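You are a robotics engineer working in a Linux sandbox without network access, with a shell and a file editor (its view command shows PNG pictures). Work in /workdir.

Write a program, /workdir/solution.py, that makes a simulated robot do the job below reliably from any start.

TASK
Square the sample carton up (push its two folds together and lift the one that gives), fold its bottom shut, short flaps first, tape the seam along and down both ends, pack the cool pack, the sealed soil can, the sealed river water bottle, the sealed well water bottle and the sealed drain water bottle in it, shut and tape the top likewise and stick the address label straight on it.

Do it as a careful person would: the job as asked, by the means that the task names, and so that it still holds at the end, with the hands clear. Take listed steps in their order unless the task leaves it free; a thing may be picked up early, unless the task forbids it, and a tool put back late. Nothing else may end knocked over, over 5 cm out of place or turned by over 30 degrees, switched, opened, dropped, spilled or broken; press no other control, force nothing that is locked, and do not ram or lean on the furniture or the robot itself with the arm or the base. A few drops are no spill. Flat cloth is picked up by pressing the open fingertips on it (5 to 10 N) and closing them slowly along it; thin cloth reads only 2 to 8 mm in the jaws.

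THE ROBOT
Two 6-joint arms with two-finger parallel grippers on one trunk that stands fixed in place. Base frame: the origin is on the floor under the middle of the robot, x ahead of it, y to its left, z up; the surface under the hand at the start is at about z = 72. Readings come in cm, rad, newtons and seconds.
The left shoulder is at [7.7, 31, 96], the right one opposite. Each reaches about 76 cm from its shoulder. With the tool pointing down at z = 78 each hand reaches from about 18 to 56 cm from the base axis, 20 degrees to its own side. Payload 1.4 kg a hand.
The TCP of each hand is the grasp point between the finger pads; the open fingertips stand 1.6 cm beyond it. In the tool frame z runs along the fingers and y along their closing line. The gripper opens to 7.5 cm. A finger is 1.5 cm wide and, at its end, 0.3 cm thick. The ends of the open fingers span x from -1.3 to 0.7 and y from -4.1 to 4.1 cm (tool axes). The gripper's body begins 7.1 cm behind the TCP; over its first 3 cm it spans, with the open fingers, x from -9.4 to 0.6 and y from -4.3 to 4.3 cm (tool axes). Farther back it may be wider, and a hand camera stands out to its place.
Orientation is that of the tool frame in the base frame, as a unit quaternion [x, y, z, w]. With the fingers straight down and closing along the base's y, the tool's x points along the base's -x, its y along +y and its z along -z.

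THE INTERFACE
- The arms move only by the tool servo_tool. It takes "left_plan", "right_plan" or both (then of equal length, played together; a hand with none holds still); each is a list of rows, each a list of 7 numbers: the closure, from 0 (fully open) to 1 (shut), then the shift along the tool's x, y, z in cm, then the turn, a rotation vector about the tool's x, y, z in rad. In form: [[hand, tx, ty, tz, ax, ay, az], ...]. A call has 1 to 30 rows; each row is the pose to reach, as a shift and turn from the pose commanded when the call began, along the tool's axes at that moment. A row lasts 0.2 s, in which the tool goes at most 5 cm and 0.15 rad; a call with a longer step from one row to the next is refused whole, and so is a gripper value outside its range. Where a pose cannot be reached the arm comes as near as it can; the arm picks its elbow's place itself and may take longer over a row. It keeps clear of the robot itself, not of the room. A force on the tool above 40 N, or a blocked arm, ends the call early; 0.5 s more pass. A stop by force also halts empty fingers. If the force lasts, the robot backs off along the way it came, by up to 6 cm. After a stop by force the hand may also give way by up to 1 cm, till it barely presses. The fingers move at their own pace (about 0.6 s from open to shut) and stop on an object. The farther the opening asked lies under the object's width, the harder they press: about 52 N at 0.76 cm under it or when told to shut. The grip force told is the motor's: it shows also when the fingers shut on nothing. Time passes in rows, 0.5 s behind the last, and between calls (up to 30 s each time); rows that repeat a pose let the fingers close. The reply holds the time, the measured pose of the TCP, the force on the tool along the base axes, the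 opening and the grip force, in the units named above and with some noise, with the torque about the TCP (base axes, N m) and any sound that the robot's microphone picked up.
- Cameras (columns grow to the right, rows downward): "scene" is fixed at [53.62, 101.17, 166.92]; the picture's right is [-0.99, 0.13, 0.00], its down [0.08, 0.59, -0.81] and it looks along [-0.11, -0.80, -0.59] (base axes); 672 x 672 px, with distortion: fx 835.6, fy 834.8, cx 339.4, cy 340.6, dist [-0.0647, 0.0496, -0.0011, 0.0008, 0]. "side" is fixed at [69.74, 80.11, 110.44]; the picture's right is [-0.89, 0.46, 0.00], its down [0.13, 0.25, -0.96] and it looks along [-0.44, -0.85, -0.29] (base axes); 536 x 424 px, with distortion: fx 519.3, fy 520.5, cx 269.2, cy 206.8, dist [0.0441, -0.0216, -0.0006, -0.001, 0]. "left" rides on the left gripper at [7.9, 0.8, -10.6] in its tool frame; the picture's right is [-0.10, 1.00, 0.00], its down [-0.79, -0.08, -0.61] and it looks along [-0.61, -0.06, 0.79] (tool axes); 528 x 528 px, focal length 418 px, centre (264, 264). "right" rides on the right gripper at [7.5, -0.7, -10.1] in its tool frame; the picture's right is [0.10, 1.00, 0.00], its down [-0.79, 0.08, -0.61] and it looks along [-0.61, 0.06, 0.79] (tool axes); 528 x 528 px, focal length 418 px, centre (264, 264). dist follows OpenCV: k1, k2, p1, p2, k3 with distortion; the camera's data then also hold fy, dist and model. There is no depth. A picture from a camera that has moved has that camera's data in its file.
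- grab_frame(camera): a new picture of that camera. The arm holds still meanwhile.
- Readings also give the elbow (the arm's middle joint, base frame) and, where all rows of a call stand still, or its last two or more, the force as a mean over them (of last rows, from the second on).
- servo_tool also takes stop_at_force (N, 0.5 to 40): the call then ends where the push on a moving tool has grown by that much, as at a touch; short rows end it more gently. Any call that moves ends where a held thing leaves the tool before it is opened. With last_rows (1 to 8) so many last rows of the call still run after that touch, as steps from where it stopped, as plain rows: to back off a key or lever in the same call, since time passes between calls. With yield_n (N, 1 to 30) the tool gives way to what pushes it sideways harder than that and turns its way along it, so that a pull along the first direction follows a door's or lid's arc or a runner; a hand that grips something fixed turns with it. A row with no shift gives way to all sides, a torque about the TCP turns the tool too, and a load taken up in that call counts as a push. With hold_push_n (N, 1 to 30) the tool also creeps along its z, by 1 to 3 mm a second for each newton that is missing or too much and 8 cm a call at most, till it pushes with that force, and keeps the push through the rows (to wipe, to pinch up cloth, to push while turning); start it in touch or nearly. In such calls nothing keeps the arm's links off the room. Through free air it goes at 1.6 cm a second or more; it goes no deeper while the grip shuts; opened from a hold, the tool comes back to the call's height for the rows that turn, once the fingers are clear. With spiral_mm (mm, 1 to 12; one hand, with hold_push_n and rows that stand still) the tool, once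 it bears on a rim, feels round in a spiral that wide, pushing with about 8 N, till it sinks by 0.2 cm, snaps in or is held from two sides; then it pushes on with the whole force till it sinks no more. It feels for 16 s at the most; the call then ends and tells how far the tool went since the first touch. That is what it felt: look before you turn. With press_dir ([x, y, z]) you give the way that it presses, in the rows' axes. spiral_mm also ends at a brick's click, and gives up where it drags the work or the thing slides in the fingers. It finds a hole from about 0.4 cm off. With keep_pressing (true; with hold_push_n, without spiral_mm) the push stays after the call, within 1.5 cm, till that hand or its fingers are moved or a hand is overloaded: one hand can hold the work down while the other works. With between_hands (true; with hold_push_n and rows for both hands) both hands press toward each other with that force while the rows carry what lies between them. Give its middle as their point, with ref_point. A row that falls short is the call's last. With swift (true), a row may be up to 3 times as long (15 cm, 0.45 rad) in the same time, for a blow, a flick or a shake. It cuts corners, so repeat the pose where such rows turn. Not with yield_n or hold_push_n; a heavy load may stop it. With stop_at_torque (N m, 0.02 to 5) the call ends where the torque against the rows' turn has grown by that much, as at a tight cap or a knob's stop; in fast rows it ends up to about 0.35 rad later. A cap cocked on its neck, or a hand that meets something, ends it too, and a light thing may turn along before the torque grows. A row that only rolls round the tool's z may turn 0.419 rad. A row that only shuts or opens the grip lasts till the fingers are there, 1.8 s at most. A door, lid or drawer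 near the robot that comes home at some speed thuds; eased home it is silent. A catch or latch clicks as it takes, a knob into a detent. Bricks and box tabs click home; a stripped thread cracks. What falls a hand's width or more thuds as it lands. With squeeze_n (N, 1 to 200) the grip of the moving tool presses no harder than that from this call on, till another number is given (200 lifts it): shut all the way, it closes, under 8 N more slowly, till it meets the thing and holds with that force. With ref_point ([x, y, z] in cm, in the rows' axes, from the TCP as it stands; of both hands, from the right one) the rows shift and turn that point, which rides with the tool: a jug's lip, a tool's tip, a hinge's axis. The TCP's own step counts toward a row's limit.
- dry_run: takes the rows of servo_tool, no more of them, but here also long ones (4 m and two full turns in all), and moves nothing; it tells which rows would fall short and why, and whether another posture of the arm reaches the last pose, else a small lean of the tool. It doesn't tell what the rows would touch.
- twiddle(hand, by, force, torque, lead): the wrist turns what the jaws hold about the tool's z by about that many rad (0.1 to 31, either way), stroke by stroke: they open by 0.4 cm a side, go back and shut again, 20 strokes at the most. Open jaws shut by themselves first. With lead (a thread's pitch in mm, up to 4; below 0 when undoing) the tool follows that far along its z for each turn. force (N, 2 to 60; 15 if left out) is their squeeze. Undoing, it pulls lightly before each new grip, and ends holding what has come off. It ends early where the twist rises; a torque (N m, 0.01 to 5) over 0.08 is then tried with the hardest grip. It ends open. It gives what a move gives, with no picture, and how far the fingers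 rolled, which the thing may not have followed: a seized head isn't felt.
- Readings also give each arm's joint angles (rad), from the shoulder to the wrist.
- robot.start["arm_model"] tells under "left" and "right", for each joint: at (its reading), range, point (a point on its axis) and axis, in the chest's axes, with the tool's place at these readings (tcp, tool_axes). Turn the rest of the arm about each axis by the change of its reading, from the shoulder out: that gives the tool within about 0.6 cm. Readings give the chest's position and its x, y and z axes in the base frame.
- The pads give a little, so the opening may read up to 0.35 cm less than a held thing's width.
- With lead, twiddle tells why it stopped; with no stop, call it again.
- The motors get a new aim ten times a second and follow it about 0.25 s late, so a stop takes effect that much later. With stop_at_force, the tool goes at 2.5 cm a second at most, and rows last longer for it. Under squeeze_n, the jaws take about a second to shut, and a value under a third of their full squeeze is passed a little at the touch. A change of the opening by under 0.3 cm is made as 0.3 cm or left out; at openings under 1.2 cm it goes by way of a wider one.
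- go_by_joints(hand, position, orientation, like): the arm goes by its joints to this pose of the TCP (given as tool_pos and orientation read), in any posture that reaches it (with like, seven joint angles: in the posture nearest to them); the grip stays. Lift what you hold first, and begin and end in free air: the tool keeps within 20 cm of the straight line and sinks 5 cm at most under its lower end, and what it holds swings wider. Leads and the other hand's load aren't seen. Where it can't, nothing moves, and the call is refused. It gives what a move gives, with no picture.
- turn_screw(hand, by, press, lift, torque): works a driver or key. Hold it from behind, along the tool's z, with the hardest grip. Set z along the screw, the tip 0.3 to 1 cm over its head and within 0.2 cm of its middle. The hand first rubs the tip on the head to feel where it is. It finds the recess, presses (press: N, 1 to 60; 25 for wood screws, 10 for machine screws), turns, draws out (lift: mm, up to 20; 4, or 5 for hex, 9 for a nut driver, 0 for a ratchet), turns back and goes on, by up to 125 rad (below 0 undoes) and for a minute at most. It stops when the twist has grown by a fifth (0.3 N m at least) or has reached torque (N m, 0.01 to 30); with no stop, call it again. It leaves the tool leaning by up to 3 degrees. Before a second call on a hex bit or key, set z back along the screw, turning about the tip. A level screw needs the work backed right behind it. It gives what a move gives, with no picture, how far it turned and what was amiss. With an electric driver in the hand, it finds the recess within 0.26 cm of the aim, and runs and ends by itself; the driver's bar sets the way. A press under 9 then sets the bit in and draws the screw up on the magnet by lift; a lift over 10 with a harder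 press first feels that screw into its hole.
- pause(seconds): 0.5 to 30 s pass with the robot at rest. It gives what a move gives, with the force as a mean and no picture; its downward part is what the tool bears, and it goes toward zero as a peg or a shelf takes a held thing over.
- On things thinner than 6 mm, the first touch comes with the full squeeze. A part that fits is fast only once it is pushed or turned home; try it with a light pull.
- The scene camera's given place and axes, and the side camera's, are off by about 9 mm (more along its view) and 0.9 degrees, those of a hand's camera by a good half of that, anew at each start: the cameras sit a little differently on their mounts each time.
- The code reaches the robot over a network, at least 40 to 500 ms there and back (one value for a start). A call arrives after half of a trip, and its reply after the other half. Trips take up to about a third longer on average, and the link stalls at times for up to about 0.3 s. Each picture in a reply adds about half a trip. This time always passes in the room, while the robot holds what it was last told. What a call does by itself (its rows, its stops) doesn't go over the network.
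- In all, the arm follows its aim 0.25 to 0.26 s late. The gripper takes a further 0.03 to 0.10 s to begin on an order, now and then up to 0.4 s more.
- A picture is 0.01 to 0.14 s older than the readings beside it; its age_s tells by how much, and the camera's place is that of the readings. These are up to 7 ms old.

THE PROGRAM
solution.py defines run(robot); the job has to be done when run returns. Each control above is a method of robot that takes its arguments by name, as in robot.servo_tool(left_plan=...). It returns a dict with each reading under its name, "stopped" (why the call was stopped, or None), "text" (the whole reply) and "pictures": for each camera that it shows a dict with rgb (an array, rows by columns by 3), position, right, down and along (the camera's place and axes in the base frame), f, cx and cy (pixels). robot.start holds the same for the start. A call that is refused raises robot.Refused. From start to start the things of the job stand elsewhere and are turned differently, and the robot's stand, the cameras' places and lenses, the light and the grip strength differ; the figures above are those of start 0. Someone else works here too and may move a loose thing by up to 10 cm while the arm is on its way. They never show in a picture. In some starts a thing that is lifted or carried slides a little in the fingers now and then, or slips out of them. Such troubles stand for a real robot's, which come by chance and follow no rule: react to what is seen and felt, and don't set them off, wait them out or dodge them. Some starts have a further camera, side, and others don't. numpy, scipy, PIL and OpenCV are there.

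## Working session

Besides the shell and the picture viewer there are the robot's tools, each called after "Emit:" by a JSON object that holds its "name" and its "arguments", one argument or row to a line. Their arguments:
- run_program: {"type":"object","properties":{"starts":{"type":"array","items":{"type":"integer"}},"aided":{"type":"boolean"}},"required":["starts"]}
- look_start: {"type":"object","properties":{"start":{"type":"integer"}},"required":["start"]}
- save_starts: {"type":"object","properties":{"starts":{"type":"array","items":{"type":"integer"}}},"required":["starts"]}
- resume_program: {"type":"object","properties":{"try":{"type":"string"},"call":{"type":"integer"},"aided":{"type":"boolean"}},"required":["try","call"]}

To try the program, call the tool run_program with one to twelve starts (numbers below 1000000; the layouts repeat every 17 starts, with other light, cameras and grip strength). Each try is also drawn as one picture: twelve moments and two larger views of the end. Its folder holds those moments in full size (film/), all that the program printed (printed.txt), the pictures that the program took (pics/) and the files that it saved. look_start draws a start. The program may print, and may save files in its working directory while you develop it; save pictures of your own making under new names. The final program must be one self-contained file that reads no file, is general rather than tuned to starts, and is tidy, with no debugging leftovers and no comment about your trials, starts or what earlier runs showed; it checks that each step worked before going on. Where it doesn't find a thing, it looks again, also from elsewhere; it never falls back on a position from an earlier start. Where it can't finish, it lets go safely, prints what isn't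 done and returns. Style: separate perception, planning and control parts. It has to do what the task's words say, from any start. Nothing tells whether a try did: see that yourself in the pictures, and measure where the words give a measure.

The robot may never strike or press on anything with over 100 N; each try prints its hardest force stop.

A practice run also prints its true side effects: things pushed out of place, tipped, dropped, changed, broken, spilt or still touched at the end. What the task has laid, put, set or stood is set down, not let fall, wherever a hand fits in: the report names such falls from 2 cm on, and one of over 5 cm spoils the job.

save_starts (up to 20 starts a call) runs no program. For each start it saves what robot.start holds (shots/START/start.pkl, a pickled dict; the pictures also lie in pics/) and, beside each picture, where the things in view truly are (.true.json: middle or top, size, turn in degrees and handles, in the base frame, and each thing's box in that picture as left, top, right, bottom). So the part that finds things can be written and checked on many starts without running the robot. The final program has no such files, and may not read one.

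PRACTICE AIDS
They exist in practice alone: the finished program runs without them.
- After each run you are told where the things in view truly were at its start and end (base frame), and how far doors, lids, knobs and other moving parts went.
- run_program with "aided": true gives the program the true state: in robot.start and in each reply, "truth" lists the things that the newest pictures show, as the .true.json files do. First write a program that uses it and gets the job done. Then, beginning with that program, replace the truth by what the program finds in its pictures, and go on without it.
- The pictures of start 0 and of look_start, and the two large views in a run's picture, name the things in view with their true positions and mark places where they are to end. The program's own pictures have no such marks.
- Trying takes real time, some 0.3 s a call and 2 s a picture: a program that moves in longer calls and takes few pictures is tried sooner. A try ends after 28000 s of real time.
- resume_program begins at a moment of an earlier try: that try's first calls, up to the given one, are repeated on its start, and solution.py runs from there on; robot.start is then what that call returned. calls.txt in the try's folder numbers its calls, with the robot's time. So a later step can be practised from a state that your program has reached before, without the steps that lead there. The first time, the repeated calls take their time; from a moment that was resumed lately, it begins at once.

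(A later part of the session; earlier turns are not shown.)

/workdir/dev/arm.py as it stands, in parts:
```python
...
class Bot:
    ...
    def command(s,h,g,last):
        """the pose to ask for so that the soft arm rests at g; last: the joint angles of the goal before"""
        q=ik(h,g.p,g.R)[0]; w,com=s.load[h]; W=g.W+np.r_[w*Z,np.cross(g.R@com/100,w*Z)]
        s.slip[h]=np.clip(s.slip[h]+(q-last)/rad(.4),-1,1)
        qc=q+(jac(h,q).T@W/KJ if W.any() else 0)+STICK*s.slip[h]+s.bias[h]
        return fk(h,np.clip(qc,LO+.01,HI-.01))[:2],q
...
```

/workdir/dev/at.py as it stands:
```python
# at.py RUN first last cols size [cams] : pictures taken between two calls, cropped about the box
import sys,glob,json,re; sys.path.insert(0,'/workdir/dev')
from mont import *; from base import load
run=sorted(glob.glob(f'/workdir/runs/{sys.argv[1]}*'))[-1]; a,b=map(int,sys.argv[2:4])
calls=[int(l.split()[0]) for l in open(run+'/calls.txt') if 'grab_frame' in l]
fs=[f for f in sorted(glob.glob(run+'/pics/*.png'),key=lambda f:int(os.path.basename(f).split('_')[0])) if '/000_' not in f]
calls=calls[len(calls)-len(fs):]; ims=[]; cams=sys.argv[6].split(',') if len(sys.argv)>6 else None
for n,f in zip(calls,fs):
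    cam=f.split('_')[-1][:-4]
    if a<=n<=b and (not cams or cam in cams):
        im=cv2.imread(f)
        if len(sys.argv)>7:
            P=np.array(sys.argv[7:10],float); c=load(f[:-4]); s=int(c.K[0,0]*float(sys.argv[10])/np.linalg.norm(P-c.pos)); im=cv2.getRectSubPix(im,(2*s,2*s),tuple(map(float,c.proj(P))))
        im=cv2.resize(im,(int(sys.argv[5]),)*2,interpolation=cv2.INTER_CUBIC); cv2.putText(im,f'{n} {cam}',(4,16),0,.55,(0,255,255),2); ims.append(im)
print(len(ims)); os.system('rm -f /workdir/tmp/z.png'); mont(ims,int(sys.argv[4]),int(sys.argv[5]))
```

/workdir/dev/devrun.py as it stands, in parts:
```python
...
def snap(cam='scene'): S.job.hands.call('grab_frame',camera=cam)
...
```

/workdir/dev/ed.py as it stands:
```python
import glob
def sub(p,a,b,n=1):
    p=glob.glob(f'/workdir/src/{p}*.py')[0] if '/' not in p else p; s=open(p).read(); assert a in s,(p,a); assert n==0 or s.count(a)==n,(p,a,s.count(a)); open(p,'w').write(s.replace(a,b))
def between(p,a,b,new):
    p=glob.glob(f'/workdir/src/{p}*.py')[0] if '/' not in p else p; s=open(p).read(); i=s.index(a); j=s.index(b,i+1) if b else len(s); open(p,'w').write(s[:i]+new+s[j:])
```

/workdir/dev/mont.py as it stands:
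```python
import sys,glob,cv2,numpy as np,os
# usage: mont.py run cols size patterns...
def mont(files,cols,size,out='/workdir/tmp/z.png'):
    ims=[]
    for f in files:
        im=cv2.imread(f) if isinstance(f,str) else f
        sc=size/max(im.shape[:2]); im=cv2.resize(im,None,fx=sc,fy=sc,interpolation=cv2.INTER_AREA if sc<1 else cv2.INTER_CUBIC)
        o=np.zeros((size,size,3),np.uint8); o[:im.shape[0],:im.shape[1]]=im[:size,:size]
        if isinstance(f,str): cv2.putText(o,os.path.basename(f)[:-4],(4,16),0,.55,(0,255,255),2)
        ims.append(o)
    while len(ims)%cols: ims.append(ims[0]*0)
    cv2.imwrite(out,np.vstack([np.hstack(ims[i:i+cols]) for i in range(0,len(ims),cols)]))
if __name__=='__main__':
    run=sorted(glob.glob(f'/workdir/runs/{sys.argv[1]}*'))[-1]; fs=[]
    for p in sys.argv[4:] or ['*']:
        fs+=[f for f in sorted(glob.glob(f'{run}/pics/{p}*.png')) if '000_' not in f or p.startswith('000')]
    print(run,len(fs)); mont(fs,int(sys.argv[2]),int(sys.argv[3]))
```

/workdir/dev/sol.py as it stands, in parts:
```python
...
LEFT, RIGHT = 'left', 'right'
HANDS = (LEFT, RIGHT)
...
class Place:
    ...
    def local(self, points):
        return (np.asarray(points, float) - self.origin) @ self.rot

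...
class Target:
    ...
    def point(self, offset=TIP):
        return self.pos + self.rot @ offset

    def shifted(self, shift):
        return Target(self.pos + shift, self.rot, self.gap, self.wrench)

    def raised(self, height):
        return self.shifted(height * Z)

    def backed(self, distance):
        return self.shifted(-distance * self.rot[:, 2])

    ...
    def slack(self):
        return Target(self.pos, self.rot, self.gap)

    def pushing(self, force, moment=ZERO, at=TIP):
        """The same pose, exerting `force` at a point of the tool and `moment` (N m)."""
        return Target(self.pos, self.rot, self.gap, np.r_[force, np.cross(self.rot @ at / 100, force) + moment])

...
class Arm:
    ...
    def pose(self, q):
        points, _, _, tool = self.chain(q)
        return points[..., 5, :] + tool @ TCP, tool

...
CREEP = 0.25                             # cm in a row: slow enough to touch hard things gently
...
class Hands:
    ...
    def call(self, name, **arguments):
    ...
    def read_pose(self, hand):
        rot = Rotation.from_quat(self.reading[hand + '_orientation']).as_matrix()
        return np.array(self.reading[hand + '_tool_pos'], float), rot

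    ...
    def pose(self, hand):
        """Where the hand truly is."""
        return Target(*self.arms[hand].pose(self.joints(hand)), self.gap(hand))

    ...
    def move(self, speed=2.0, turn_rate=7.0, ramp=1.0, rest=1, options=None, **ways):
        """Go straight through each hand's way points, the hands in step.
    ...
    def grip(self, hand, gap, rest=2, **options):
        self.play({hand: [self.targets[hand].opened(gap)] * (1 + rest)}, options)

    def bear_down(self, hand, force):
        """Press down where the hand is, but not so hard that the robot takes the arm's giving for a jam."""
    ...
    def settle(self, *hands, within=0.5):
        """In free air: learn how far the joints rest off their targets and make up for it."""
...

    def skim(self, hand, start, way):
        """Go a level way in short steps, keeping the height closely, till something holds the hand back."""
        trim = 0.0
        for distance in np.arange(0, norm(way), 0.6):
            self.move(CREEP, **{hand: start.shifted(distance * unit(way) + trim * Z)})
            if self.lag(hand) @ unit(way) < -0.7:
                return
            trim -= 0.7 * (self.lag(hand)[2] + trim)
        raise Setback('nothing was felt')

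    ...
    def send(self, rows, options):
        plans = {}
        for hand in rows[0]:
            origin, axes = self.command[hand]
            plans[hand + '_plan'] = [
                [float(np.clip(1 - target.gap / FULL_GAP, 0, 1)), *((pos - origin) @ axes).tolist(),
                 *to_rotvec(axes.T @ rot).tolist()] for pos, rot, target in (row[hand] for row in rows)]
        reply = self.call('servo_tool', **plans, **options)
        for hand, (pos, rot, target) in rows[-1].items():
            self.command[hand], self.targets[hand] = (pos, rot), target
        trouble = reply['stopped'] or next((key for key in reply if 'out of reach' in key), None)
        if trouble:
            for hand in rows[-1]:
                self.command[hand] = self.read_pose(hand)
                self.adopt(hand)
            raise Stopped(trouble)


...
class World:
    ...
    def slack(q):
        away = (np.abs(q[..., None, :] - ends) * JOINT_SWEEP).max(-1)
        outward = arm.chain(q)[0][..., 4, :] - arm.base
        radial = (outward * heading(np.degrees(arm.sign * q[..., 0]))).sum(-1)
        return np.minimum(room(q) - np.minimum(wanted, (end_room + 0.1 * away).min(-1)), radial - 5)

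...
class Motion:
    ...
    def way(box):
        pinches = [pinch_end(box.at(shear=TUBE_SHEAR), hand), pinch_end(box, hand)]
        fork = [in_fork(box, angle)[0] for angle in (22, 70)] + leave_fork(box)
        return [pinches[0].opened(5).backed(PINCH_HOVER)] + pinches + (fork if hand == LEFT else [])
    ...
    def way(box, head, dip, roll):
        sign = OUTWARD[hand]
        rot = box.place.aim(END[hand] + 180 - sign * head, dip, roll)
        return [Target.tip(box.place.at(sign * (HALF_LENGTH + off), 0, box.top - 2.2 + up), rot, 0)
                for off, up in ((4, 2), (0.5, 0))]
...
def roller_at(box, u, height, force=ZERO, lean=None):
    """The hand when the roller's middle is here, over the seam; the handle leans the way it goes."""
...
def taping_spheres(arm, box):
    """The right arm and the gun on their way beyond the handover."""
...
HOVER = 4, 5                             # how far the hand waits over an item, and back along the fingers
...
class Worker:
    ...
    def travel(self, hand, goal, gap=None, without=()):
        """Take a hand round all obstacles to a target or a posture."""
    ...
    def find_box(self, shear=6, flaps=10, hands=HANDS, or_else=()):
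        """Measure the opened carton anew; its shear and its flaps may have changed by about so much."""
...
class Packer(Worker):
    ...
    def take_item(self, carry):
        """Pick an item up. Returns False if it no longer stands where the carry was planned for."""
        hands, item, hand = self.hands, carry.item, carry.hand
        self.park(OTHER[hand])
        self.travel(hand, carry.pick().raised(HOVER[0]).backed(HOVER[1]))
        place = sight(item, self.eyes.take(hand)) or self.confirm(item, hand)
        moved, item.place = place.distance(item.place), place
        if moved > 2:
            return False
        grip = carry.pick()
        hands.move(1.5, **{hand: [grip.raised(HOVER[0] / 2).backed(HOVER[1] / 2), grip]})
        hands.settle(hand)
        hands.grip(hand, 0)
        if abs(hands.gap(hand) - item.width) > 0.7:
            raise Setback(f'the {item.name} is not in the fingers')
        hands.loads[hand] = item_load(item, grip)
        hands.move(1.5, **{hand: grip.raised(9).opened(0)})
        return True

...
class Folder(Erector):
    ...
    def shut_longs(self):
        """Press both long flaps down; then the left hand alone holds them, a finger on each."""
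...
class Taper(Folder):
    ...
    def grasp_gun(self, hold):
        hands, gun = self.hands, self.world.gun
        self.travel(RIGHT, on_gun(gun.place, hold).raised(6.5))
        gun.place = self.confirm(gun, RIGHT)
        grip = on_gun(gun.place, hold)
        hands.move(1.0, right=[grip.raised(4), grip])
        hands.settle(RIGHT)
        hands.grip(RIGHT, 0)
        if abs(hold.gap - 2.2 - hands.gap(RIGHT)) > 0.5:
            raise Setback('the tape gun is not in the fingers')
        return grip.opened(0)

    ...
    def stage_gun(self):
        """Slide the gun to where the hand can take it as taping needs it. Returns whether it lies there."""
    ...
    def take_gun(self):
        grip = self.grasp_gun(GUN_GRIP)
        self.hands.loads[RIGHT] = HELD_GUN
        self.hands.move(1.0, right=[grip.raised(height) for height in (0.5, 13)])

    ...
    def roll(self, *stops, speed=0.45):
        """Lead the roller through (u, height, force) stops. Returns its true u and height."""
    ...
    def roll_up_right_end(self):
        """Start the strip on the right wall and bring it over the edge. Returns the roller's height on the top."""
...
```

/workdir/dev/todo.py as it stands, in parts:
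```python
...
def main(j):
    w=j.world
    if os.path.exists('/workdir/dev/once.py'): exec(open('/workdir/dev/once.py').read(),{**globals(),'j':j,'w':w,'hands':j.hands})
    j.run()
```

```bash
cd /workdir; awk '/^#308/,/^#349/' runs/109_start14/log.txt | grep "L [0-9]" | cut -c1-150; echo; awk '/checkpoint 258/,/checkpoint 305/' runs/109_start2/log.txt | cut -c1-170 | head -30
```

```text
#308 shut_longs:2858 L 38,-11,91 e0.3,-0.8,0.3 a2 g5.5 F-0,-0,-7 | R 41,-20,91 e0.3,0.4,0.4 a2 g0.0 F0,0,-7 
#309 bear_down:731 L 38,-11,91 e0.3,-0.9,0.5 a2 g5.6 F0,0,-16 
#321 let_go:3182 L 38,-11,91 e2.6,-3.8,9.7 a21 g5.6 | R 6,-53,73 e-0.0,0.0,0.0 a0 g4.4 
#326 withdraw:2262 L 38,-11,91 e2.6,-3.8,9.8 a21 g7.2 
#327 park:2247 L 37,51,111 e1.3,0.2,-10.2 a23 g7.2 
#340 approach:2256 L 44,-10,102 e-0.7,-0.4,11.9 a23 g5.6 
#341 approach:2256 L 44,-10,102 e-0.1,-0.7,10.6 a21 g5.6 
#346 shut_longs:2856 L 44,-10,97 e1.3,-2.2,11.1 a21 g5.6 | R 38,-23,96 e0.0,-0.1,-0.2 a0 g0.0 
#347 shut_longs:2858 L 38,-12,91 e1.5,-3.3,6.6 a13 g5.6 F-0,-0,-7 | R 42,-21,91 e0.2,0.5,0.4 a1 g0.0 F0,0,-7 
#348 bear_down:731 L 38,-12,91 e0.5,-2.2,2.4 a6 g5.5 F0,0,-15 

== checkpoint 258 5 fold the short bottom flaps  cpu=2 t=525
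#260 park:2247 L 43,42,111 e0.2,-0.2,-0.0 a1 g7.5 
#261 park:2247 L 37,51,111 e0.1,-0.2,-0.2 a1 g7.5 
#262 trap_shorts:2822 R 42,-25,101 e-0.1,-0.2,-0.1 a2 g0.0 
#263 trap_shorts:2823 R 42,-25,90 e-0.8,-0.6,5.6 a4 g0.0 F0,0,-8 STOP stopped in row 14 (right hand): the force on the tool passed its limit at 46 N (the readin
   T [34.5, -22.7, 85.1] yaw -57 tilt 90 |
Setback while trying to fold the long bottom flaps: stopped in row 14 (right hand): the force on the tool passed its limit at 46 N (the readings are from after the stop);
#265 let_go:3182 L 37,51,111 e0.1,-0.2,-0.1 a1 g7.5 | R 41,-26,96 e0.1,0.2,-0.2 a1 g0.0 
   T [34.5, -22.7, 85.1] yaw -57 tilt 90 | Rb=64
#266 withdraw:2262 R 41,-26,96 e-0.1,0.2,-0.2 a1 g1.6 
   T [34.3, -22.9, 85.1] yaw -56 tilt 90 |
#267 withdraw:2270 R 40,-24,100 e0.4,0.3,-0.6 a2 g1.6 
#268 withdraw:2270 R 40,-24,106 e0.2,0.2,-0.8 a2 g1.6 
#269 withdraw:2262 L 37,51,111 e0.1,-0.2,-0.1 a1 g7.5 
#270 park:2247 R 37,-51,111 e-0.3,-0.0,-1.4 a2 g1.6 
#271 park:2247 R 37,-51,111 e-0.3,-0.0,-1.4 a2 g1.6 
#273 look_at:2297 R 24,-22,114 e0.3,0.1,-0.7 a2 g7.5 
   box  [ 41.  -18.8 -56.5  86.7  62.5   5.3  68.7  -1.9] err [-0.2 -0.1 -0.5 -0.7 -1.7  6.7 -0.9 -1.3] (np.float64(0.7331378299120235), 2)
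#276 trap_shorts:2822 R 30,-35,102 e0.3,0.3,-1.1 a2 g0.0 
#277 trap_shorts:2822 R 42,-25,101 e0.5,0.3,-0.6 a2 g0.0 
#278 trap_shorts:2822 R 42,-25,101 e0.1,-0.0,-0.3 a1 g0.0 
#279 trap_shorts:2823 R 42,-25,90 e0.1,0.2,-1.0 a1 g0.0 F0,0,-8 
   T [34.3, -22.9, 85.1] yaw -56 tilt 90 | Lb=92 Rb=103
#280 trap_shorts:2825 R 42,-25,90 e0.1,0.3,-1.1 a1 g0.0 F0,0,-5 
#281 pinch_long:2797 L 39,-2,96 e-0.6,-0.3,-0.4 a1 g4.5 
#282 pinch_long:2797 L 39,-2,96 e0.1,0.2,-0.4 a1 g4.5 
#283 pinch_long:2798 L 42,-7,96 e-0.1,0.2,-0.1 a0 g4.5 
#284 pinch_long:2799 L 42,-7,96 e0.1,0.2,-0.0 a1 g0.3 
   T [34.2, -23.0, 85.1] yaw -56 tilt 90 | Bb=6
#285 trap_shorts:2828 L 39,-9,94 e0.1,0.2,0.1 a1 g0.3 F0,0,-4 
```

```bash
cd /workdir/dev; python3 - <<'EOF'
from ed import *
sub('c_',"""            for hand in rows[-1]:
                self.command[hand] = self.read_pose(hand)""","""            for hand in HANDS if reply['stopped'] else rows[-1]:
                self.command[hand] = self.read_pose(hand)""")
sub('c_',"""    def skim(self""","""    def descend(self, hand, *way):
        """Come down to a target that lies close over something hard."""
        self.move(1.2, **{hand: [*way[:-1], way[-1].raised(1.4)]})
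        self.settle(hand, within=0.4)
        self.move(CREEP, **{hand: way[-1]})

    def skim(self""")
sub('n_',"""        hands.move(1.0, right=[grip.raised(4), grip])
        hands.settle(RIGHT)
""","""        hands.descend(RIGHT, grip.raised(4), grip)
""")
sub('k_',"""        hands.move(1.5, **{hand: [grip.raised(HOVER[0] / 2).backed(HOVER[1] / 2), grip]})
        hands.settle(hand)
""","""        hands.descend(hand, grip.raised(HOVER[0] / 2).backed(HOVER[1] / 2), grip)
""")
EOF
./build; cat >> once.py <<'EOF'
EOF
python3 - <<'EOF'
s=open('/workdir/dev/once.py').read()
s=s.replace("    snap()\n","""    print('LAG',hands.lag(LEFT),hands.reading['left_force'])
    r=hands.call('servo_tool',right_plan=[[1,*(np.array([3,0,3.])*k@hands.command[RIGHT][1]).tolist(),0,0,0] for k in range(1,16)]); print('EXP',r['text'])
    r=hands.call('pause',seconds=1); print('EXP',r['left_force']); snap()
""")
open('/workdir/dev/once.py','w').write(s)
EOF
```

```text
  File "<stdin>", line 5
    sub('c_',"""    def skim(self""","""    def descend(self, hand, *way):
                                     ^^^^^^^^^^^^^^^^^^^^^^^^^^^^^^^^^^^^^
SyntaxError: invalid syntax. Perhaps you forgot a comma?
```

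Emit:
{"name": "resume_program", "arguments": {
  "try": "109_start2",
  "call": 305,
  "aided": true
}}

```text
start 2: the program ran to its end; ended at 687 s after 25 calls; force stops 1, the hardest at 40 N; side effects: pk gun was pushed out of place; pk carton back bottom is still touched; pk carton front bottom is still touched; picture: runs/113_start2/film.png
truly, at the start (base frame, cm): sample carton middle [33.2, -16.5, 72.2], turned -104.0 degrees; cool pack middle [47.6, 2.4, 73.2], turned 16.0 degrees; sample carton inside top [28.9, -15.4, 80.3], turned -104.0 degrees; sealed soil can middle [67.9, 14.2, 73.6], turned -102.0 degrees; sealed river water bottle middle [54.5, -6.1, 75.8], turned -73.0 degrees; sealed well water bottle middle [54.8, 12.8, 75.8], turned 154.0 degrees; sealed drain water bottle middle [60.1, -13.7, 75.8], turned -106.0 degrees; address label middle [67.8, -4.5, 79.5], turned -141.0 degrees; sample carton left wall middle [34.1, -13.1, 72.8], turned to 2.0 degrees (shut 90.0, open 0.0); sample carton left top flap middle [42.6, -15.2, 72.8], turned to 0.0 degrees (shut 90.0, open 0.0); sample carton front top flap middle [42.1, -18.7, 72.2], turned to 0.0 degrees (shut 90.0, open 0.0); sample carton left bottom flap middle [25.6, -10.9, 72.8], turned to 0.0 degrees (shut 90.0, open 0.0); sample carton front bottom flap middle [24.4, -14.2, 72.2], turned to 0.0 degrees (shut 90.0, open 0.0); sample carton back wall middle [29.3, -32.0, 73.1], turned to 178.0 degrees (shut 90.0, open 0.0); sample carton back top flap middle [38.1, -34.2, 73.1], turned to 0.0 degrees (shut 90.0, open 0.0); sample carton back bottom flap middle [20.4, -29.7, 73.1], turned to 0.0 degrees (shut 90.0, open 0.0)
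truly, at the end (base frame, cm): sample carton middle [34.8, -24.5, 85.1], turned -53.0 degrees; cool pack middle [60.1, -31.8, 73.2], turned 41.0 degrees; sample carton inside top [41.3, -19.6, 89.6], turned -53.0 degrees; sealed soil can middle [67.9, 14.2, 73.6], turned -102.0 degrees; sealed river water bottle middle [64.0, 1.9, 75.8], turned -101.0 degrees; sealed well water bottle middle [54.8, 12.8, 75.8], turned 154.0 degrees; sealed drain water bottle middle [62.5, -13.4, 75.8], turned -111.0 degrees; address label middle [67.8, -4.5, 79.5], turned -141.0 degrees; sample carton left bottom flap middle [36.8, -13.8, 89.9], turned to 89.4 degrees (shut 90.0, open 0.0); sample carton front bottom flap middle [38.0, -22.1, 91.2], turned to 76.4 degrees (shut 90.0, open 0.0); red tape gun middle [11.1, -56.4, 74.9], turned -3.0 degrees; sample carton back bottom flap middle [45.0, -17.5, 90.8], turned to 81.2 degrees (shut 90.0, open 0.0); sample carton left wall middle [34.5, -10.5, 85.1], turned to 87.6 degrees (shut 90.0, open 0.0); sample carton back wall middle [48.3, -15.1, 85.1], turned to 92.4 degrees (shut 90.0, open 0.0); sample carton right bottom flap middle [46.3, -25.8, 89.9], turned to 89.5 degrees (shut 90.0, open 0.0); sample carton left top flap middle [34.5, -10.4, 76.4], turned to -1.1 degrees (shut 90.0, open 0.0)
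truly, parts that move: sample carton left wall turns from 90 (shut) to 0 (open) degrees: 2 at the start, 2 to 88 on the way, 87.6 at the end; sample carton left top flap turns from 90 (shut) to 0 (open) degrees: 0 at the start, -1.1 to 0 on the way, -1.1 at the end; sample carton front top flap turns from 90 (shut) to 0 (open) degrees: 0 at the start, 0 to 0.8 on the way, 0.3 at the end; sample carton left bottom flap turns from 90 (shut) to 0 (open) degrees: 0 at the start, 0 to 90 on the way, 89.4 at the end; sample carton front bottom flap turns from 90 (shut) to 0 (open) degrees: 0 at the start, 0 to 90.3 on the way, 76.4 at the end; sample carton back wall turns from 90 (shut) to 0 (open) degrees: 178 at the start, 92 to 178 on the way, 92.4 at the end; sample carton back top flap turns from 90 (shut) to 0 (open) degrees: 0 at the start, 0 to 0 on the way, 0 at the end; sample carton back bottom flap turns from 90 (shut) to 0 (open) degrees: 0 at the start, 0 to 90.3 on the way, 81.2 at the end
ABORT   File "/workdir/dev/devrun.py", line 22, in send
    try: _send(s,rows,opt)
         ~~~~~^^^^^^^^^^^^
  File "/workdir/dev/sol.py", line 806, in send
    raise Stopped(trouble)
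sol.Stopped: stopped in row 8 (right hand): the force on the tool passed its limit at 40 N (the readings are from after the stop); the commanded pose is now the measured one
```

```bash
cd /workdir/dev; tail -4 ../runs/113_start2/log.txt | head -1 | cut -c1-100; grep "^#32[5-9]" ../runs/113_start2/log.txt | cut -c1-120; python3 - <<'EOF'
from ed import *
sub('c_',"""            for hand in rows[-1]:
                self.command[hand] = self.read_pose(hand)""","""            for hand in HANDS if reply['stopped'] else rows[-1]:
                self.command[hand] = self.read_pose(hand)""")
sub('c_',"    def skim(self",'''    def descend(self, hand, *way):
        """Come down to a target that lies close over something hard."""
        self.move(1.2, **{hand: [*way[:-1], way[-1].raised(1.4)]})
        self.settle(hand, within=0.4)
        self.move(CREEP, **{hand: way[-1]})

    def skim(self''')
sub('n_',"""        hands.move(1.0, right=[grip.raised(4), grip])
        hands.settle(RIGHT)
""","""        hands.descend(RIGHT, grip.raised(4), grip)
""")
sub('k_',"""        hands.move(1.5, **{hand: [grip.raised(HOVER[0] / 2).backed(HOVER[1] / 2), grip]})
        hands.settle(hand)
""","""        hands.descend(hand, grip.raised(HOVER[0] / 2).backed(HOVER[1] / 2), grip)
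""")
EOF
./build; grep -c descend sol.py
```

```text
    raise Stopped(trouble)
#325 grasp_gun:2872 R 6,-58,79 e0.6,1.2,-2.2 a2 g4.4 
#326 grasp_gun:2872 R 6,-58,79 e-0.1,0.1,-0.7 a1 g4.4 
#329 grasp_gun:2875 R 7,-57,73 e-0.3,0.0,-0.2 a0 g4.4 STOP stopped in row 8 (right hand): the force on the tool passed i
3
```

Emit:
{"name": "resume_program", "arguments": {
  "try": "109_start2",
  "call": 305,
  "aided": true
}}

```text
start 2: the program ran to its end; ended at 944 s after 127 calls; force stops 0; side effects: pk carton back bottom is still touched; pk gun is still touched; picture: runs/114_start2/film.png
truly, at the start (base frame, cm): sample carton middle [33.2, -16.5, 72.2], turned -104.0 degrees; cool pack middle [47.6, 2.4, 73.2], turned 16.0 degrees; sample carton inside top [28.9, -15.4, 80.3], turned -104.0 degrees; sealed soil can middle [67.9, 14.2, 73.6], turned -102.0 degrees; sealed river water bottle middle [54.5, -6.1, 75.8], turned -73.0 degrees; sealed well water bottle middle [54.8, 12.8, 75.8], turned 154.0 degrees; sealed drain water bottle middle [60.1, -13.7, 75.8], turned -106.0 degrees; address label middle [67.8, -4.5, 79.5], turned -141.0 degrees; sample carton left wall middle [34.1, -13.1, 72.8], turned to 2.0 degrees (shut 90.0, open 0.0); sample carton left top flap middle [42.6, -15.2, 72.8], turned to 0.0 degrees (shut 90.0, open 0.0); sample carton front top flap middle [42.1, -18.7, 72.2], turned to 0.0 degrees (shut 90.0, open 0.0); sample carton left bottom flap middle [25.6, -10.9, 72.8], turned to 0.0 degrees (shut 90.0, open 0.0); sample carton front bottom flap middle [24.4, -14.2, 72.2], turned to 0.0 degrees (shut 90.0, open 0.0); sample carton back wall middle [29.3, -32.0, 73.1], turned to 178.0 degrees (shut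 90.0, open 0.0); sample carton back top flap middle [38.1, -34.2, 73.1], turned to 0.0 degrees (shut 90.0, open 0.0); sample carton back bottom flap middle [20.4, -29.7, 73.1], turned to 0.0 degrees (shut 90.0, open 0.0)
truly, at the end (base frame, cm): sample carton middle [33.7, -23.5, 85.1], turned -52.0 degrees; cool pack middle [60.1, -31.8, 73.2], turned 41.0 degrees; sample carton inside top [40.1, -18.4, 89.6], turned -52.0 degrees; sealed soil can middle [67.9, 14.2, 73.6], turned -102.0 degrees; sealed river water bottle middle [64.0, 1.9, 75.8], turned -101.0 degrees; sealed well water bottle middle [54.8, 12.8, 75.8], turned 154.0 degrees; sealed drain water bottle middle [62.5, -13.4, 75.8], turned -111.0 degrees; address label middle [67.8, -4.5, 79.5], turned -141.0 degrees; sample carton back bottom flap middle [43.8, -16.4, 90.2], turned to 90.3 degrees (shut 90.0, open 0.0); sample carton left bottom flap middle [35.5, -12.8, 89.8], turned to 90.0 degrees (shut 90.0, open 0.0); red tape gun middle [41.1, -1.8, 133.0], turned -47.0 degrees; sample carton back wall middle [47.0, -13.9, 85.1], turned to 92.4 degrees (shut 90.0, open 0.0); sample carton left wall middle [33.2, -9.5, 85.1], turned to 87.6 degrees (shut 90.0, open 0.0); sample carton front bottom flap middle [36.9, -21.0, 90.2], turned to 90.1 degrees (shut 90.0, open 0.0); sample carton right bottom flap middle [45.2, -24.6, 89.8], turned to 90.0 degrees (shut 90.0, open 0.0); sample carton back top flap middle [47.0, -14.0, 76.0], turned to 0.8 degrees (shut 90.0, open 0.0)
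truly, parts that move: sample carton left wall turns from 90 (shut) to 0 (open) degrees: 2 at the start, 2 to 88 on the way, 87.6 at the end; sample carton left top flap turns from 90 (shut) to 0 (open) degrees: 0 at the start, -1.1 to 0 on the way, -1.1 at the end; sample carton front top flap turns from 90 (shut) to 0 (open) degrees: 0 at the start, 0 to 0.8 on the way, 0.4 at the end; sample carton left bottom flap turns from 90 (shut) to 0 (open) degrees: 0 at the start, 0 to 90 on the way, 90 at the end; sample carton front bottom flap turns from 90 (shut) to 0 (open) degrees: 0 at the start, 0 to 90.3 on the way, 90.1 at the end; sample carton back wall turns from 90 (shut) to 0 (open) degrees: 178 at the start, 92 to 178 on the way, 92.4 at the end; sample carton back top flap turns from 90 (shut) to 0 (open) degrees: 0 at the start, 0 to 1 on the way, 0.8 at the end; sample carton back bottom flap turns from 90 (shut) to 0 (open) degrees: 0 at the start, 0 to 90.3 on the way, 90.3 at the end
```

```bash
cd /workdir; grep "grasp_gun" runs/114_start2/log.txt | cut -c1-120; awk '/^pin/,0' runs/114_start2/log.txt | grep -v "^#[0-9]* todo\|^left_\|^right_\|^chest" | sed 's/roll:[0-9]* R [-0-9,]* //; s/ g2.2//; s/| roller//; s/head pan.*\]//'| cut -c1-200
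```

```text
#324 grasp_gun:2877 R 6,-58,79 e0.5,1.3,-2.1 a2 g4.4 
#325 grasp_gun:2877 R 6,-58,79 e-0.0,0.4,-0.6 a0 g4.4 
#331 grasp_gun:2881 R 7,-58,73 e-0.1,-0.3,-0.3 a1 g2.2 
pin [-4.5  5.8 18.4] (-4.5, -50, 26, -80)
EXP 6 0.7176090362400664 
  2.5 r  F[-1.9 -6.3  0.1] p[3.4 0.1 0.8] L[-0.6 -0.4  0.6]
  1 r  F[-3.  -5.4 -0.6] p[ 1.8 -0.2  0.8] L[-0.6 -0.4  0.6]
  -0.5    F[-2.4 -3.6 -4.2] p[ 0.4 -0.1  0.7] L[-0.6 -0.4  0.6]
  -2 r  F[ 0.2 -1.8 -6.6] p[-1.5  0.3  0.8] L[-0.6 -0.4  0.6]
  -3    F[ 2.5 -0.6 -8. ] p[-2.7  0.6  0.8] L[-0.6 -0.4  0.6]
  -4    F[ 2.7 -0.2 -7.4] p[-3.8  0.7  0.9] L[-0.6 -0.4  0.6]
  -6    F[ 3.9  0.7 -7.1] p[-6.3  1.1  0.9] L[-0.6 -0.4  0.6]
  -8    F[ 4.3  0.7 -7.3] p[-8.3  1.2  0.9] L[-0.6 -0.4  0.6]
  -10    F[ 3.4  0.1 -6.7] p[-10.3   1.2   1. ] L[-0.6 -0.4  0.6]
#355 e0.4,1.5,-0.3 a6 F0,0,-6  -12.5,1.7,-1.2  heard: snap
#356 e1.6,-1.2,0.4 a10 F4,-5,0  -10.5,-1.6,1.7 
#357 e2.1,-2.9,1.1 a19 F4,-5,0  -4.0,-2.8,0.5 
EXP  the roller has left the seam
EXP 6 1.2178707803004336 
  -2 r  F[ 0.1 -1.9 -5.9] p[-1.7  0.3  0.9] L[-0.7 -0.4  0.6]
  -3    F[ 2.9  0.  -6.9] p[-3.1  0.7  0.9] L[-0.7 -0.4  0.6]
  -4    F[ 4.3  0.8 -7. ] p[-4.2  0.9  0.9] L[-0.7 -0.4  0.6]
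  -6    F[ 4.4  1.1 -6.4] p[-6.6  1.2  1. ] L[-0.7 -0.4  0.6]
  -8    F[ 4.   0.6 -6.3] p[-8.6  1.4  1. ] L[-0.7 -0.4  0.6]
  -10    F[ 4.1  0.6 -6.3] p[-10.6   1.4   1.1] L[-0.7 -0.4  0.6]
#379 e0.4,1.8,0.0 a7 F0,0,-6  -12.9,2.1,-0.8  heard: snap
EXP  the roller has left the seam
EXP 9 1.0853342965653248 
  2.5    F[-2.2 -6.1 -3.1] p[3.6 0.1 1.2] L[-0.7 -0.4  0.6]
  1 r  F[-2.8 -4.4 -4.9] p[ 2.  -0.3  1.2] L[-0.7 -0.4  0.6]
  -0.5 r  F[-3.9 -4.6 -5.6] p[ 0.7 -0.4  1.1] L[-0.7 -0.4  0.6]
  -2 r  F[  0.1  -2.  -10. ] p[-1.2  0.   0.9] L[-0.7 -0.4  0.6]
  -3 r  F[ 1.4 -1.  -9.6] p[-2.8  0.6  0.9] L[-0.7 -0.4  0.6]
  -4    F[ 2.2 -0.3 -9.4] p[-3.9  0.6  0.8] L[-0.7 -0.4  0.6]
  -6    F[ 2.7  0.  -9.1] p[-6.3  1.1  0.9] L[-0.7 -0.4  0.6]
  -8    F[ 3.4  0.4 -9.2] p[-8.3  1.1  0.9] L[-0.7 -0.4  0.6]
  -10    F[ 3.7  0.7 -9.2] p[-10.5   1.2   1. ] L[-0.7 -0.4  0.6]
#401 e0.5,1.3,0.1 a3 F0,0,-6  -11.8,1.5,0.6  heard: snap
#402 e0.5,1.4,-0.4 a7 F0,0,-6  -13.1,1.9,-1.2 
EXP  the roller has left the seam
EXP 9 1.2682667343894458 
  -2 r  F[ 0.4 -1.7 -9.6] p[-1.4  0.1  0.9] L[-0.7 -0.4  0.6]
  -3 r  F[ 2.  -0.9 -9.9] p[-2.8  0.6  0.9] L[-0.7 -0.4  0.6]
  -4    F[ 2.2 -0.1 -9.1] p[-3.9  0.6  0.9] L[-0.7 -0.4  0.6]
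  -6    F[ 3.5  0.7 -9.1] p[-6.4  1.1  0.9] L[-0.7 -0.4  0.6]
  -8    F[ 2.9  0.3 -8.7] p[-8.4  1.1  0.9] L[-0.7 -0.4  0.6]
  -10    F[ 2.6  0.  -8.6] p[-10.6   1.4   1. ] L[-0.7 -0.4  0.6]
#424 e0.5,1.5,0.2 a4 F0,0,-6  -12.2,1.8,0.4  heard: snap
#425 e1.5,-1.3,0.5 a10 F4,-5,0  -10.5,-1.7,1.8 
#426 e2.0,-3.0,1.1 a19 F4,-5,0  -3.9,-2.8,0.7 
EXP  the roller has left the seam
LAG [-0.8 -0.4  0.6] [1.2, -0.9, 18.2]
EXP t: 942.2
right hand out of reach, approached as far as the arm can: row 6 (row 6: the arm is stretched; short by 4.1 cm and 0.0 rad)
right joints allow a turn about the tool's z of: [0.0, -1.047]
stops so far: 3, the hardest at 46 N
EXP [0.4, -2.3, 18.0]
== checkpoint 432 end t=944
```

```bash
cd /workdir; cat > dev/once.py <<'EOF'
def exp(j,w,hands,**G):
    j.stage_gun(); j.shut_longs(); j.find_box(2,2,(RIGHT,)); j.take_gun()
    box=w.carton; out=sys.stdout; arm=j.arms[RIGHT]
    above, pin = j.way(PIN_DOWN, box, other=taping_spheres(arm, box))
    holder = hands.targets[LEFT].slack()
    j.travel(RIGHT, roller_at(box, ROLLER_U + 4, -TAPE_DOWN), without=(w.gun,))
    top=j.roll_up_right_end(); j.roll((HANDOVER_U + 3, top, -8*Z - 0.7 * X), (HANDOVER_U, top, -10 * Z - 0.7 * X))
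    hands.move(1.2, left=[holder, holder.raised(4), above, pin.raised(1.5)]); hands.move(CREEP, left=[pin, pin.pushing(-3 * Z)]); hands.bear_down(LEFT, 16)
    def tgt(u,v,h,F,lean): return roller_at(box,u,h,-F*Z,lean).shifted(v*box.place.v)
    def go(name,stops,fresh=True):
        sys.stdout=open('/dev/null','w'); s=''
        try:
            if fresh:
                u,v,h,F,lean=stops[0]; hands.move(2,right=[tgt(u,v,12,0,lean),tgt(u,v,2.2,0,lean)]); hands.sounds=''; hands.move(CREEP,right=[tgt(u,v,1.2,0,lean),tgt(*stops[0])])
            for stop in stops[fresh:]:
                s+='r'*hands.sounds.count('rip')+'S'*hands.sounds.count('snap')+'|'; hands.sounds=''
                hands.move(0.7,2.5,right=tgt(*stop)); p=box.place.local(hands.pose(RIGHT).point(HELD_ROLLER)); s+=f'{p[0]:.1f},{p[1]:.1f} '
            s+='r'*hands.sounds.count('rip')+'S'*hands.sounds.count('snap')
            u,v,h,F,lean=stops[-1]; hands.move(1,right=[tgt(u,v,1.2,0,lean),tgt(u,v,14,0,lean)])
        except Setback as e: s+=str(e)
        sys.stdout=out; print('EXP',name,s)
    go('lean10 on',[(u,0,1.2,7,10) for u in (0,-3,-6,-9,-11)],False)
    go('side',[(10,0,1.2,7,15),(6,0,1.2,7,15),(3,0,1.2,7,15),(3,-2.5,1.2,7,15),(0,-1,1.2,7,15),(-3,0,1.2,7,15),(-6,0,1.2,7,15),(-10,0,1.2,7,15)])
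    go('back',[(10,0,1.2,7,15),(6,0,1.2,7,15),(2,0,1.2,7,15),(5,0,1.2,7,15),(0,0,1.2,7,15),(-3,0,1.2,7,15),(-6,0,1.2,7,15),(-10,0,1.2,7,15)])
    go('hop',[(10,0,1.2,7,15),(6,0,1.2,7,15),(3,0,1.2,7,15),(3,0,2,0,15),(-1,0,2,0,15),(-1,0,1.2,7,15),(-4,0,1.2,7,15),(-7,0,1.2,7,15),(-10,0,1.2,7,15)])
    go('hop+lean',[(10,0,1.2,7,10),(6,0,1.2,7,10),(2,0,1.2,7,10),(2,0,2.2,0,10),(-2,0,2.2,0,60),(-3,0,2.2,0,70),(-3,0,1.2,7,70),(-6,0,1.2,7,78),(-8,0,1.2,7,78),(-10,0,1.2,7,78)])
    go('spread',[(10,0,1.2,7,10),(6,0,1.2,7,10)]+[(u,0,1.2,7,np.interp(u,(-11,3.5),(78,10))) for u in (3.5,0,-3,-6,-9,-11)])
    go('orig',[(10,0,1.2,7,10),(6,0,1.2,7,10)]+[(u,0,1.2,7,None) for u in (3.5,1.5,-4,-7,-10)])
    snap()
exp(j,w,hands); raise Done
EOF
```

```text
(no output)
```

Emit:
{"name": "resume_program", "arguments": {
  "try": "109_start2",
  "call": 305,
  "aided": true
}}

```text
start 2: the program ran to its end; ended at 925 s after 109 calls; force stops 0; side effects: pk carton back bottom is still touched; pk gun is still touched; picture: runs/115_start2/film.png
truly, at the start (base frame, cm): sample carton middle [33.2, -16.5, 72.2], turned -104.0 degrees; cool pack middle [47.6, 2.4, 73.2], turned 16.0 degrees; sample carton inside top [28.9, -15.4, 80.3], turned -104.0 degrees; sealed soil can middle [67.9, 14.2, 73.6], turned -102.0 degrees; sealed river water bottle middle [54.5, -6.1, 75.8], turned -73.0 degrees; sealed well water bottle middle [54.8, 12.8, 75.8], turned 154.0 degrees; sealed drain water bottle middle [60.1, -13.7, 75.8], turned -106.0 degrees; address label middle [67.8, -4.5, 79.5], turned -141.0 degrees; sample carton left wall middle [34.1, -13.1, 72.8], turned to 2.0 degrees (shut 90.0, open 0.0); sample carton left top flap middle [42.6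, -15.2, 72.8], turned to 0.0 degrees (shut 90.0, open 0.0); sample carton front top flap middle [42.1, -18.7, 72.2], turned to 0.0 degrees (shut 90.0, open 0.0); sample carton left bottom flap middle [25.6, -10.9, 72.8], turned to 0.0 degrees (shut 90.0, open 0.0); sample carton front bottom flap middle [24.4, -14.2, 72.2], turned to 0.0 degrees (shut 90.0, open 0.0); sample carton back wall middle [29.3, -32.0, 73.1], turned to 178.0 degrees (shut 90.0, open 0.0); sample carton back top flap middle [38.1, -34.2, 73.1], turned to 0.0 degrees (shut 90.0, open 0.0); sample carton back bottom flap middle [20.4, -29.7, 73.1], turned to 0.0 degrees (shut 90.0, open 0.0)
truly, at the end (base frame, cm): sample carton middle [34.1, -23.6, 85.1], turned -49.0 degrees; cool pack middle [60.1, -31.8, 73.2], turned 41.0 degrees; sample carton inside top [40.3, -18.2, 89.6], turned -49.0 degrees; sealed soil can middle [67.9, 14.2, 73.6], turned -102.0 degrees; sealed river water bottle middle [64.0, 1.9, 75.8], turned -101.0 degrees; sealed well water bottle middle [54.8, 12.8, 75.8], turned 154.0 degrees; sealed drain water bottle middle [62.5, -13.4, 75.8], turned -111.0 degrees; address label middle [67.8, -4.5, 79.5], turned -141.0 degrees; sample carton back bottom flap middle [43.8, -16.0, 90.2], turned to 90.3 degrees (shut 90.0, open 0.0); sample carton left bottom flap middle [35.3, -12.8, 89.8], turned to 90.0 degrees (shut 90.0, open 0.0); red tape gun middle [24.3, -1.1, 113.1], turned -48.0 degrees; sample carton back wall middle [46.8, -13.3, 85.1], turned to 92.3 degrees (shut 90.0, open 0.0); sample carton left wall middle [32.8, -9.7, 85.1], turned to 87.7 degrees (shut 90.0, open 0.0); sample carton front bottom flap middle [37.2, -20.9, 90.2], turned to 90.2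 degrees (shut 90.0, open 0.0); sample carton right bottom flap middle [45.6, -24.1, 89.8], turned to 90.0 degrees (shut 90.0, open 0.0); sample carton back top flap middle [46.8, -13.3, 76.0], turned to 0.6 degrees (shut 90.0, open 0.0)
truly, parts that move: sample carton left wall turns from 90 (shut) to 0 (open) degrees: 2 at the start, 2 to 88 on the way, 87.7 at the end; sample carton left top flap turns from 90 (shut) to 0 (open) degrees: 0 at the start, -1.1 to 0 on the way, -1.1 at the end; sample carton front top flap turns from 90 (shut) to 0 (open) degrees: 0 at the start, 0 to 0.8 on the way, 0.7 at the end; sample carton left bottom flap turns from 90 (shut) to 0 (open) degrees: 0 at the start, 0 to 90 on the way, 90 at the end; sample carton front bottom flap turns from 90 (shut) to 0 (open) degrees: 0 at the start, 0 to 90.3 on the way, 90.2 at the end; sample carton back wall turns from 90 (shut) to 0 (open) degrees: 178 at the start, 92 to 178 on the way, 92.3 at the end; sample carton back top flap turns from 90 (shut) to 0 (open) degrees: 0 at the start, 0 to 0.7 on the way, 0.6 at the end; sample carton back bottom flap turns from 90 (shut) to 0 (open) degrees: 0 at the start, 0 to 90.3 on the way, 90.3 at the end
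```

```bash
cd /workdir; grep EXP runs/115_start2/log.txt; python3 dev/at.py 115 330 900 1 700 scene 40 -18 88 18
```

```text
EXP lean10 on rrr|0.9,-0.3 r|-1.9,-0.5 r|-4.7,-0.5 r|-7.5,-0.4 r|-9.5,-0.5 r
EXP side r|6.7,-0.3 r|3.8,-0.4 r|3.1,-2.9 r|1.0,-1.7 |-1.8,-0.8 rS|-4.8,-0.6 r|-8.3,-0.6 r
EXP back r|6.7,-0.3 r|2.8,-0.4 r|4.8,-0.2 r|0.9,-0.6 r|-1.9,-0.6 r|-4.7,-0.6 r|-8.6,-0.7 r
EXP hop r|6.8,-0.5 r|3.9,-0.4 r|3.7,-0.0 |-0.1,0.5 |-0.8,-0.6 r|-2.9,-0.6 r|-5.8,-0.7 r|-8.5,-0.7 r
EXP hop+lean r|6.9,-0.3 r|3.0,-0.2 r|2.6,-0.1 |-1.4,0.8 |-2.7,0.8 |-3.2,0.7 rS|-6.1,1.1 r|-8.4,1.2 r|-10.4,1.2 r
EXP spread r|6.8,-0.2 r|4.4,-0.3 r|0.9,-0.7 rr|-1.9,-0.8 rr|-5.4,0.1 r|-9.0,0.7 rr|-12.6,1.8 r
EXP orig r|7.1,-0.2 r|4.5,-0.2 r|2.2,-0.7 r|-4.1,0.8 rrr|-7.3,1.3 r|-10.4,1.2 r
1
```

```bash
cd /workdir; python3 - <<'EOF'
s=open('/workdir/dev/once.py').read()
a=s.index("    go('lean10 on'"); b=s.index("    snap()")
s=s[:a]+"""    def path(u,v,legs):
        out=[(u,v,1.2,7,15)]
        for n,th in legs:
            for k in range(n): u-=1.5*cos(th); v-=1.5*sin(th); out.append((u,v,1.2,7,15))
        return out
    go('on',path(2,0,[(2,0),(6,20)]),False); snap()
    go('kink10',path(10,0,[(4,0),(9,10)]))
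    go('kink30',path(10,0,[(4,0),(8,30)]))
    go('skew20',path(10,1,[(11,20)]))
    go('skew40',path(8,1,[(7,40)]))
    go('skew20 straight',path(10,0,[(4,20),(9,0)]))
    go('jog1',path(10,0,[(4,0),(1,45),(8,0)]))
"""+s[b:]
s=s.replace("hands.move(0.7,2.5,right=tgt(*stop))","hands.move(0.25,2.5,right=tgt(*stop))").replace("'r'*hands.sounds.count('rip')+'S'*hands.sounds.count('snap')","''.join(x[0] for x in __import__('re').findall('rip|snap',hands.sounds))")
open('/workdir/dev/once.py','w').write(s)
EOF
python3 -m py_compile dev/once.py && echo ok
```

```text
ok
```

Emit:
{"name": "resume_program", "arguments": {
  "try": "109_start2",
  "call": 305,
  "aided": true
}}

```text
start 2: the program ran to its end; ended at 967 s after 138 calls; force stops 0; side effects: pk carton back bottom is still touched; pk gun is still touched; picture: runs/116_start2/film.png
truly, at the start (base frame, cm): sample carton middle [33.2, -16.5, 72.2], turned -104.0 degrees; cool pack middle [47.6, 2.4, 73.2], turned 16.0 degrees; sample carton inside top [28.9, -15.4, 80.3], turned -104.0 degrees; sealed soil can middle [67.9, 14.2, 73.6], turned -102.0 degrees; sealed river water bottle middle [54.5, -6.1, 75.8], turned -73.0 degrees; sealed well water bottle middle [54.8, 12.8, 75.8], turned 154.0 degrees; sealed drain water bottle middle [60.1, -13.7, 75.8], turned -106.0 degrees; address label middle [67.8, -4.5, 79.5], turned -141.0 degrees; sample carton left wall middle [34.1, -13.1, 72.8], turned to 2.0 degrees (shut 90.0, open 0.0); sample carton left top flap middle [42.6, -15.2, 72.8], turned to 0.0 degrees (shut 90.0, open 0.0); sample carton front top flap middle [42.1, -18.7, 72.2], turned to 0.0 degrees (shut 90.0, open 0.0); sample carton left bottom flap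 middle [25.6, -10.9, 72.8], turned to 0.0 degrees (shut 90.0, open 0.0); sample carton front bottom flap middle [24.4, -14.2, 72.2], turned to 0.0 degrees (shut 90.0, open 0.0); sample carton back wall middle [29.3, -32.0, 73.1], turned to 178.0 degrees (shut 90.0, open 0.0); sample carton back top flap middle [38.1, -34.2, 73.1], turned to 0.0 degrees (shut 90.0, open 0.0); sample carton back bottom flap middle [20.4, -29.7, 73.1], turned to 0.0 degrees (shut 90.0, open 0.0)
truly, at the end (base frame, cm): sample carton middle [33.9, -23.4, 85.1], turned -51.0 degrees; cool pack middle [60.1, -31.8, 73.2], turned 41.0 degrees; sample carton inside top [40.3, -18.3, 89.6], turned -51.0 degrees; sealed soil can middle [67.9, 14.2, 73.6], turned -102.0 degrees; sealed river water bottle middle [64.0, 1.9, 75.8], turned -101.0 degrees; sealed well water bottle middle [54.8, 12.8, 75.8], turned 154.0 degrees; sealed drain water bottle middle [62.5, -13.4, 75.8], turned -111.0 degrees; address label middle [67.8, -4.5, 79.5], turned -141.0 degrees; sample carton back bottom flap middle [43.9, -16.2, 90.2], turned to 90.3 degrees (shut 90.0, open 0.0); sample carton left bottom flap middle [35.6, -12.6, 89.8], turned to 90.0 degrees (shut 90.0, open 0.0); red tape gun middle [33.7, -13.7, 120.0], turned -38.0 degrees; sample carton back wall middle [47.1, -13.7, 85.1], turned to 92.4 degrees (shut 90.0, open 0.0); sample carton left wall middle [33.2, -9.4, 85.1], turned to 87.6 degrees (shut 90.0, open 0.0); sample carton front bottom flap middle [37.1, -20.8, 90.2], turned to 90.2 degrees (shut 90.0, open 0.0); sample carton right bottom flap middle [45.4, -24.4, 89.8], turned to 90.0 degrees (shut 90.0, open 0.0); sample carton back top flap middle [47.1, -13.7, 76.0],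 turned to 0.5 degrees (shut 90.0, open 0.0)
truly, parts that move: sample carton left wall turns from 90 (shut) to 0 (open) degrees: 2 at the start, 2 to 88 on the way, 87.6 at the end; sample carton left top flap turns from 90 (shut) to 0 (open) degrees: 0 at the start, -1.1 to 0 on the way, -1.1 at the end; sample carton front top flap turns from 90 (shut) to 0 (open) degrees: 0 at the start, 0 to 0.8 on the way, 0.3 at the end; sample carton left bottom flap turns from 90 (shut) to 0 (open) degrees: 0 at the start, 0 to 90 on the way, 90 at the end; sample carton front bottom flap turns from 90 (shut) to 0 (open) degrees: 0 at the start, 0 to 90.3 on the way, 90.2 at the end; sample carton back wall turns from 90 (shut) to 0 (open) degrees: 178 at the start, 92 to 178 on the way, 92.4 at the end; sample carton back top flap turns from 90 (shut) to 0 (open) degrees: 0 at the start, 0 to 1.1 on the way, 0.5 at the end; sample carton back bottom flap turns from 90 (shut) to 0 (open) degrees: 0 at the start, 0 to 90.3 on the way, 90.3 at the end
```

```bash
cd /workdir; grep EXP runs/116_start2/log.txt; python3 dev/at.py 116 330 900 2 500 scene 40 -18 88 18
```

```text
EXP on rrr|2.6,-0.5 r|1.4,-0.5 r|-0.0,-0.5 |-1.6,-1.0 r|-2.9,-1.7 |-4.2,-2.1 |-5.4,-2.7 |-6.8,-3.1 |-8.0,-3.6 
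EXP kink10 r|9.2,-0.5 r|7.7,-0.5 |6.3,-0.3 r|4.8,-0.4 r|3.2,-0.7 r|1.7,-1.0 |0.3,-1.2 |-0.9,-1.5 |-2.5,-1.9 |-3.9,-2.2 |-5.2,-2.4 |-6.5,-2.7 |-8.0,-2.9 s
EXP kink30 r|9.4,-0.2 |8.0,-0.1 r|6.5,-0.1 r|5.0,-0.1 r|3.6,-0.8 |2.1,-1.6 r|1.0,-2.3 |-0.4,-3.2 |-1.6,-3.8 |-2.9,-4.5 |-4.0,-5.2 |-5.4,-6.1 
EXP skew20 r|9.6,0.4 |8.0,-0.2 r|6.6,-0.6 r|5.3,-1.1 |3.8,-1.6 |2.4,-2.1 |1.0,-2.7 |-0.3,-3.3 |-1.7,-3.8 |-3.1,-4.3 |-4.3,-4.7 s
EXP skew40 r|7.5,0.0 |6.4,-1.0 r|5.3,-1.9 |4.2,-2.9 |3.1,-3.8 |1.9,-4.8 |0.8,-5.7 
EXP skew20 straight r|9.5,-0.5 |8.0,-1.0 r|6.6,-1.7 |5.1,-2.1 |3.7,-2.1 |2.2,-2.2 |0.7,-2.2 |-0.6,-2.4 |-2.0,-2.3 s|-3.4,-2.3 |-4.9,-2.3 |-6.2,-2.4 |-7.7,-2.4 
EXP jog1 r|9.5,-0.2 |7.8,-0.1 r|6.5,-0.0 r|4.8,-0.2 r|3.7,-1.2 |2.2,-1.4 |0.7,-1.4 |-0.6,-1.3 |-2.1,-1.3 |-3.4,-1.4 |-4.8,-1.4 |-6.3,-1.5 s|-7.5,-1.5 
2
```

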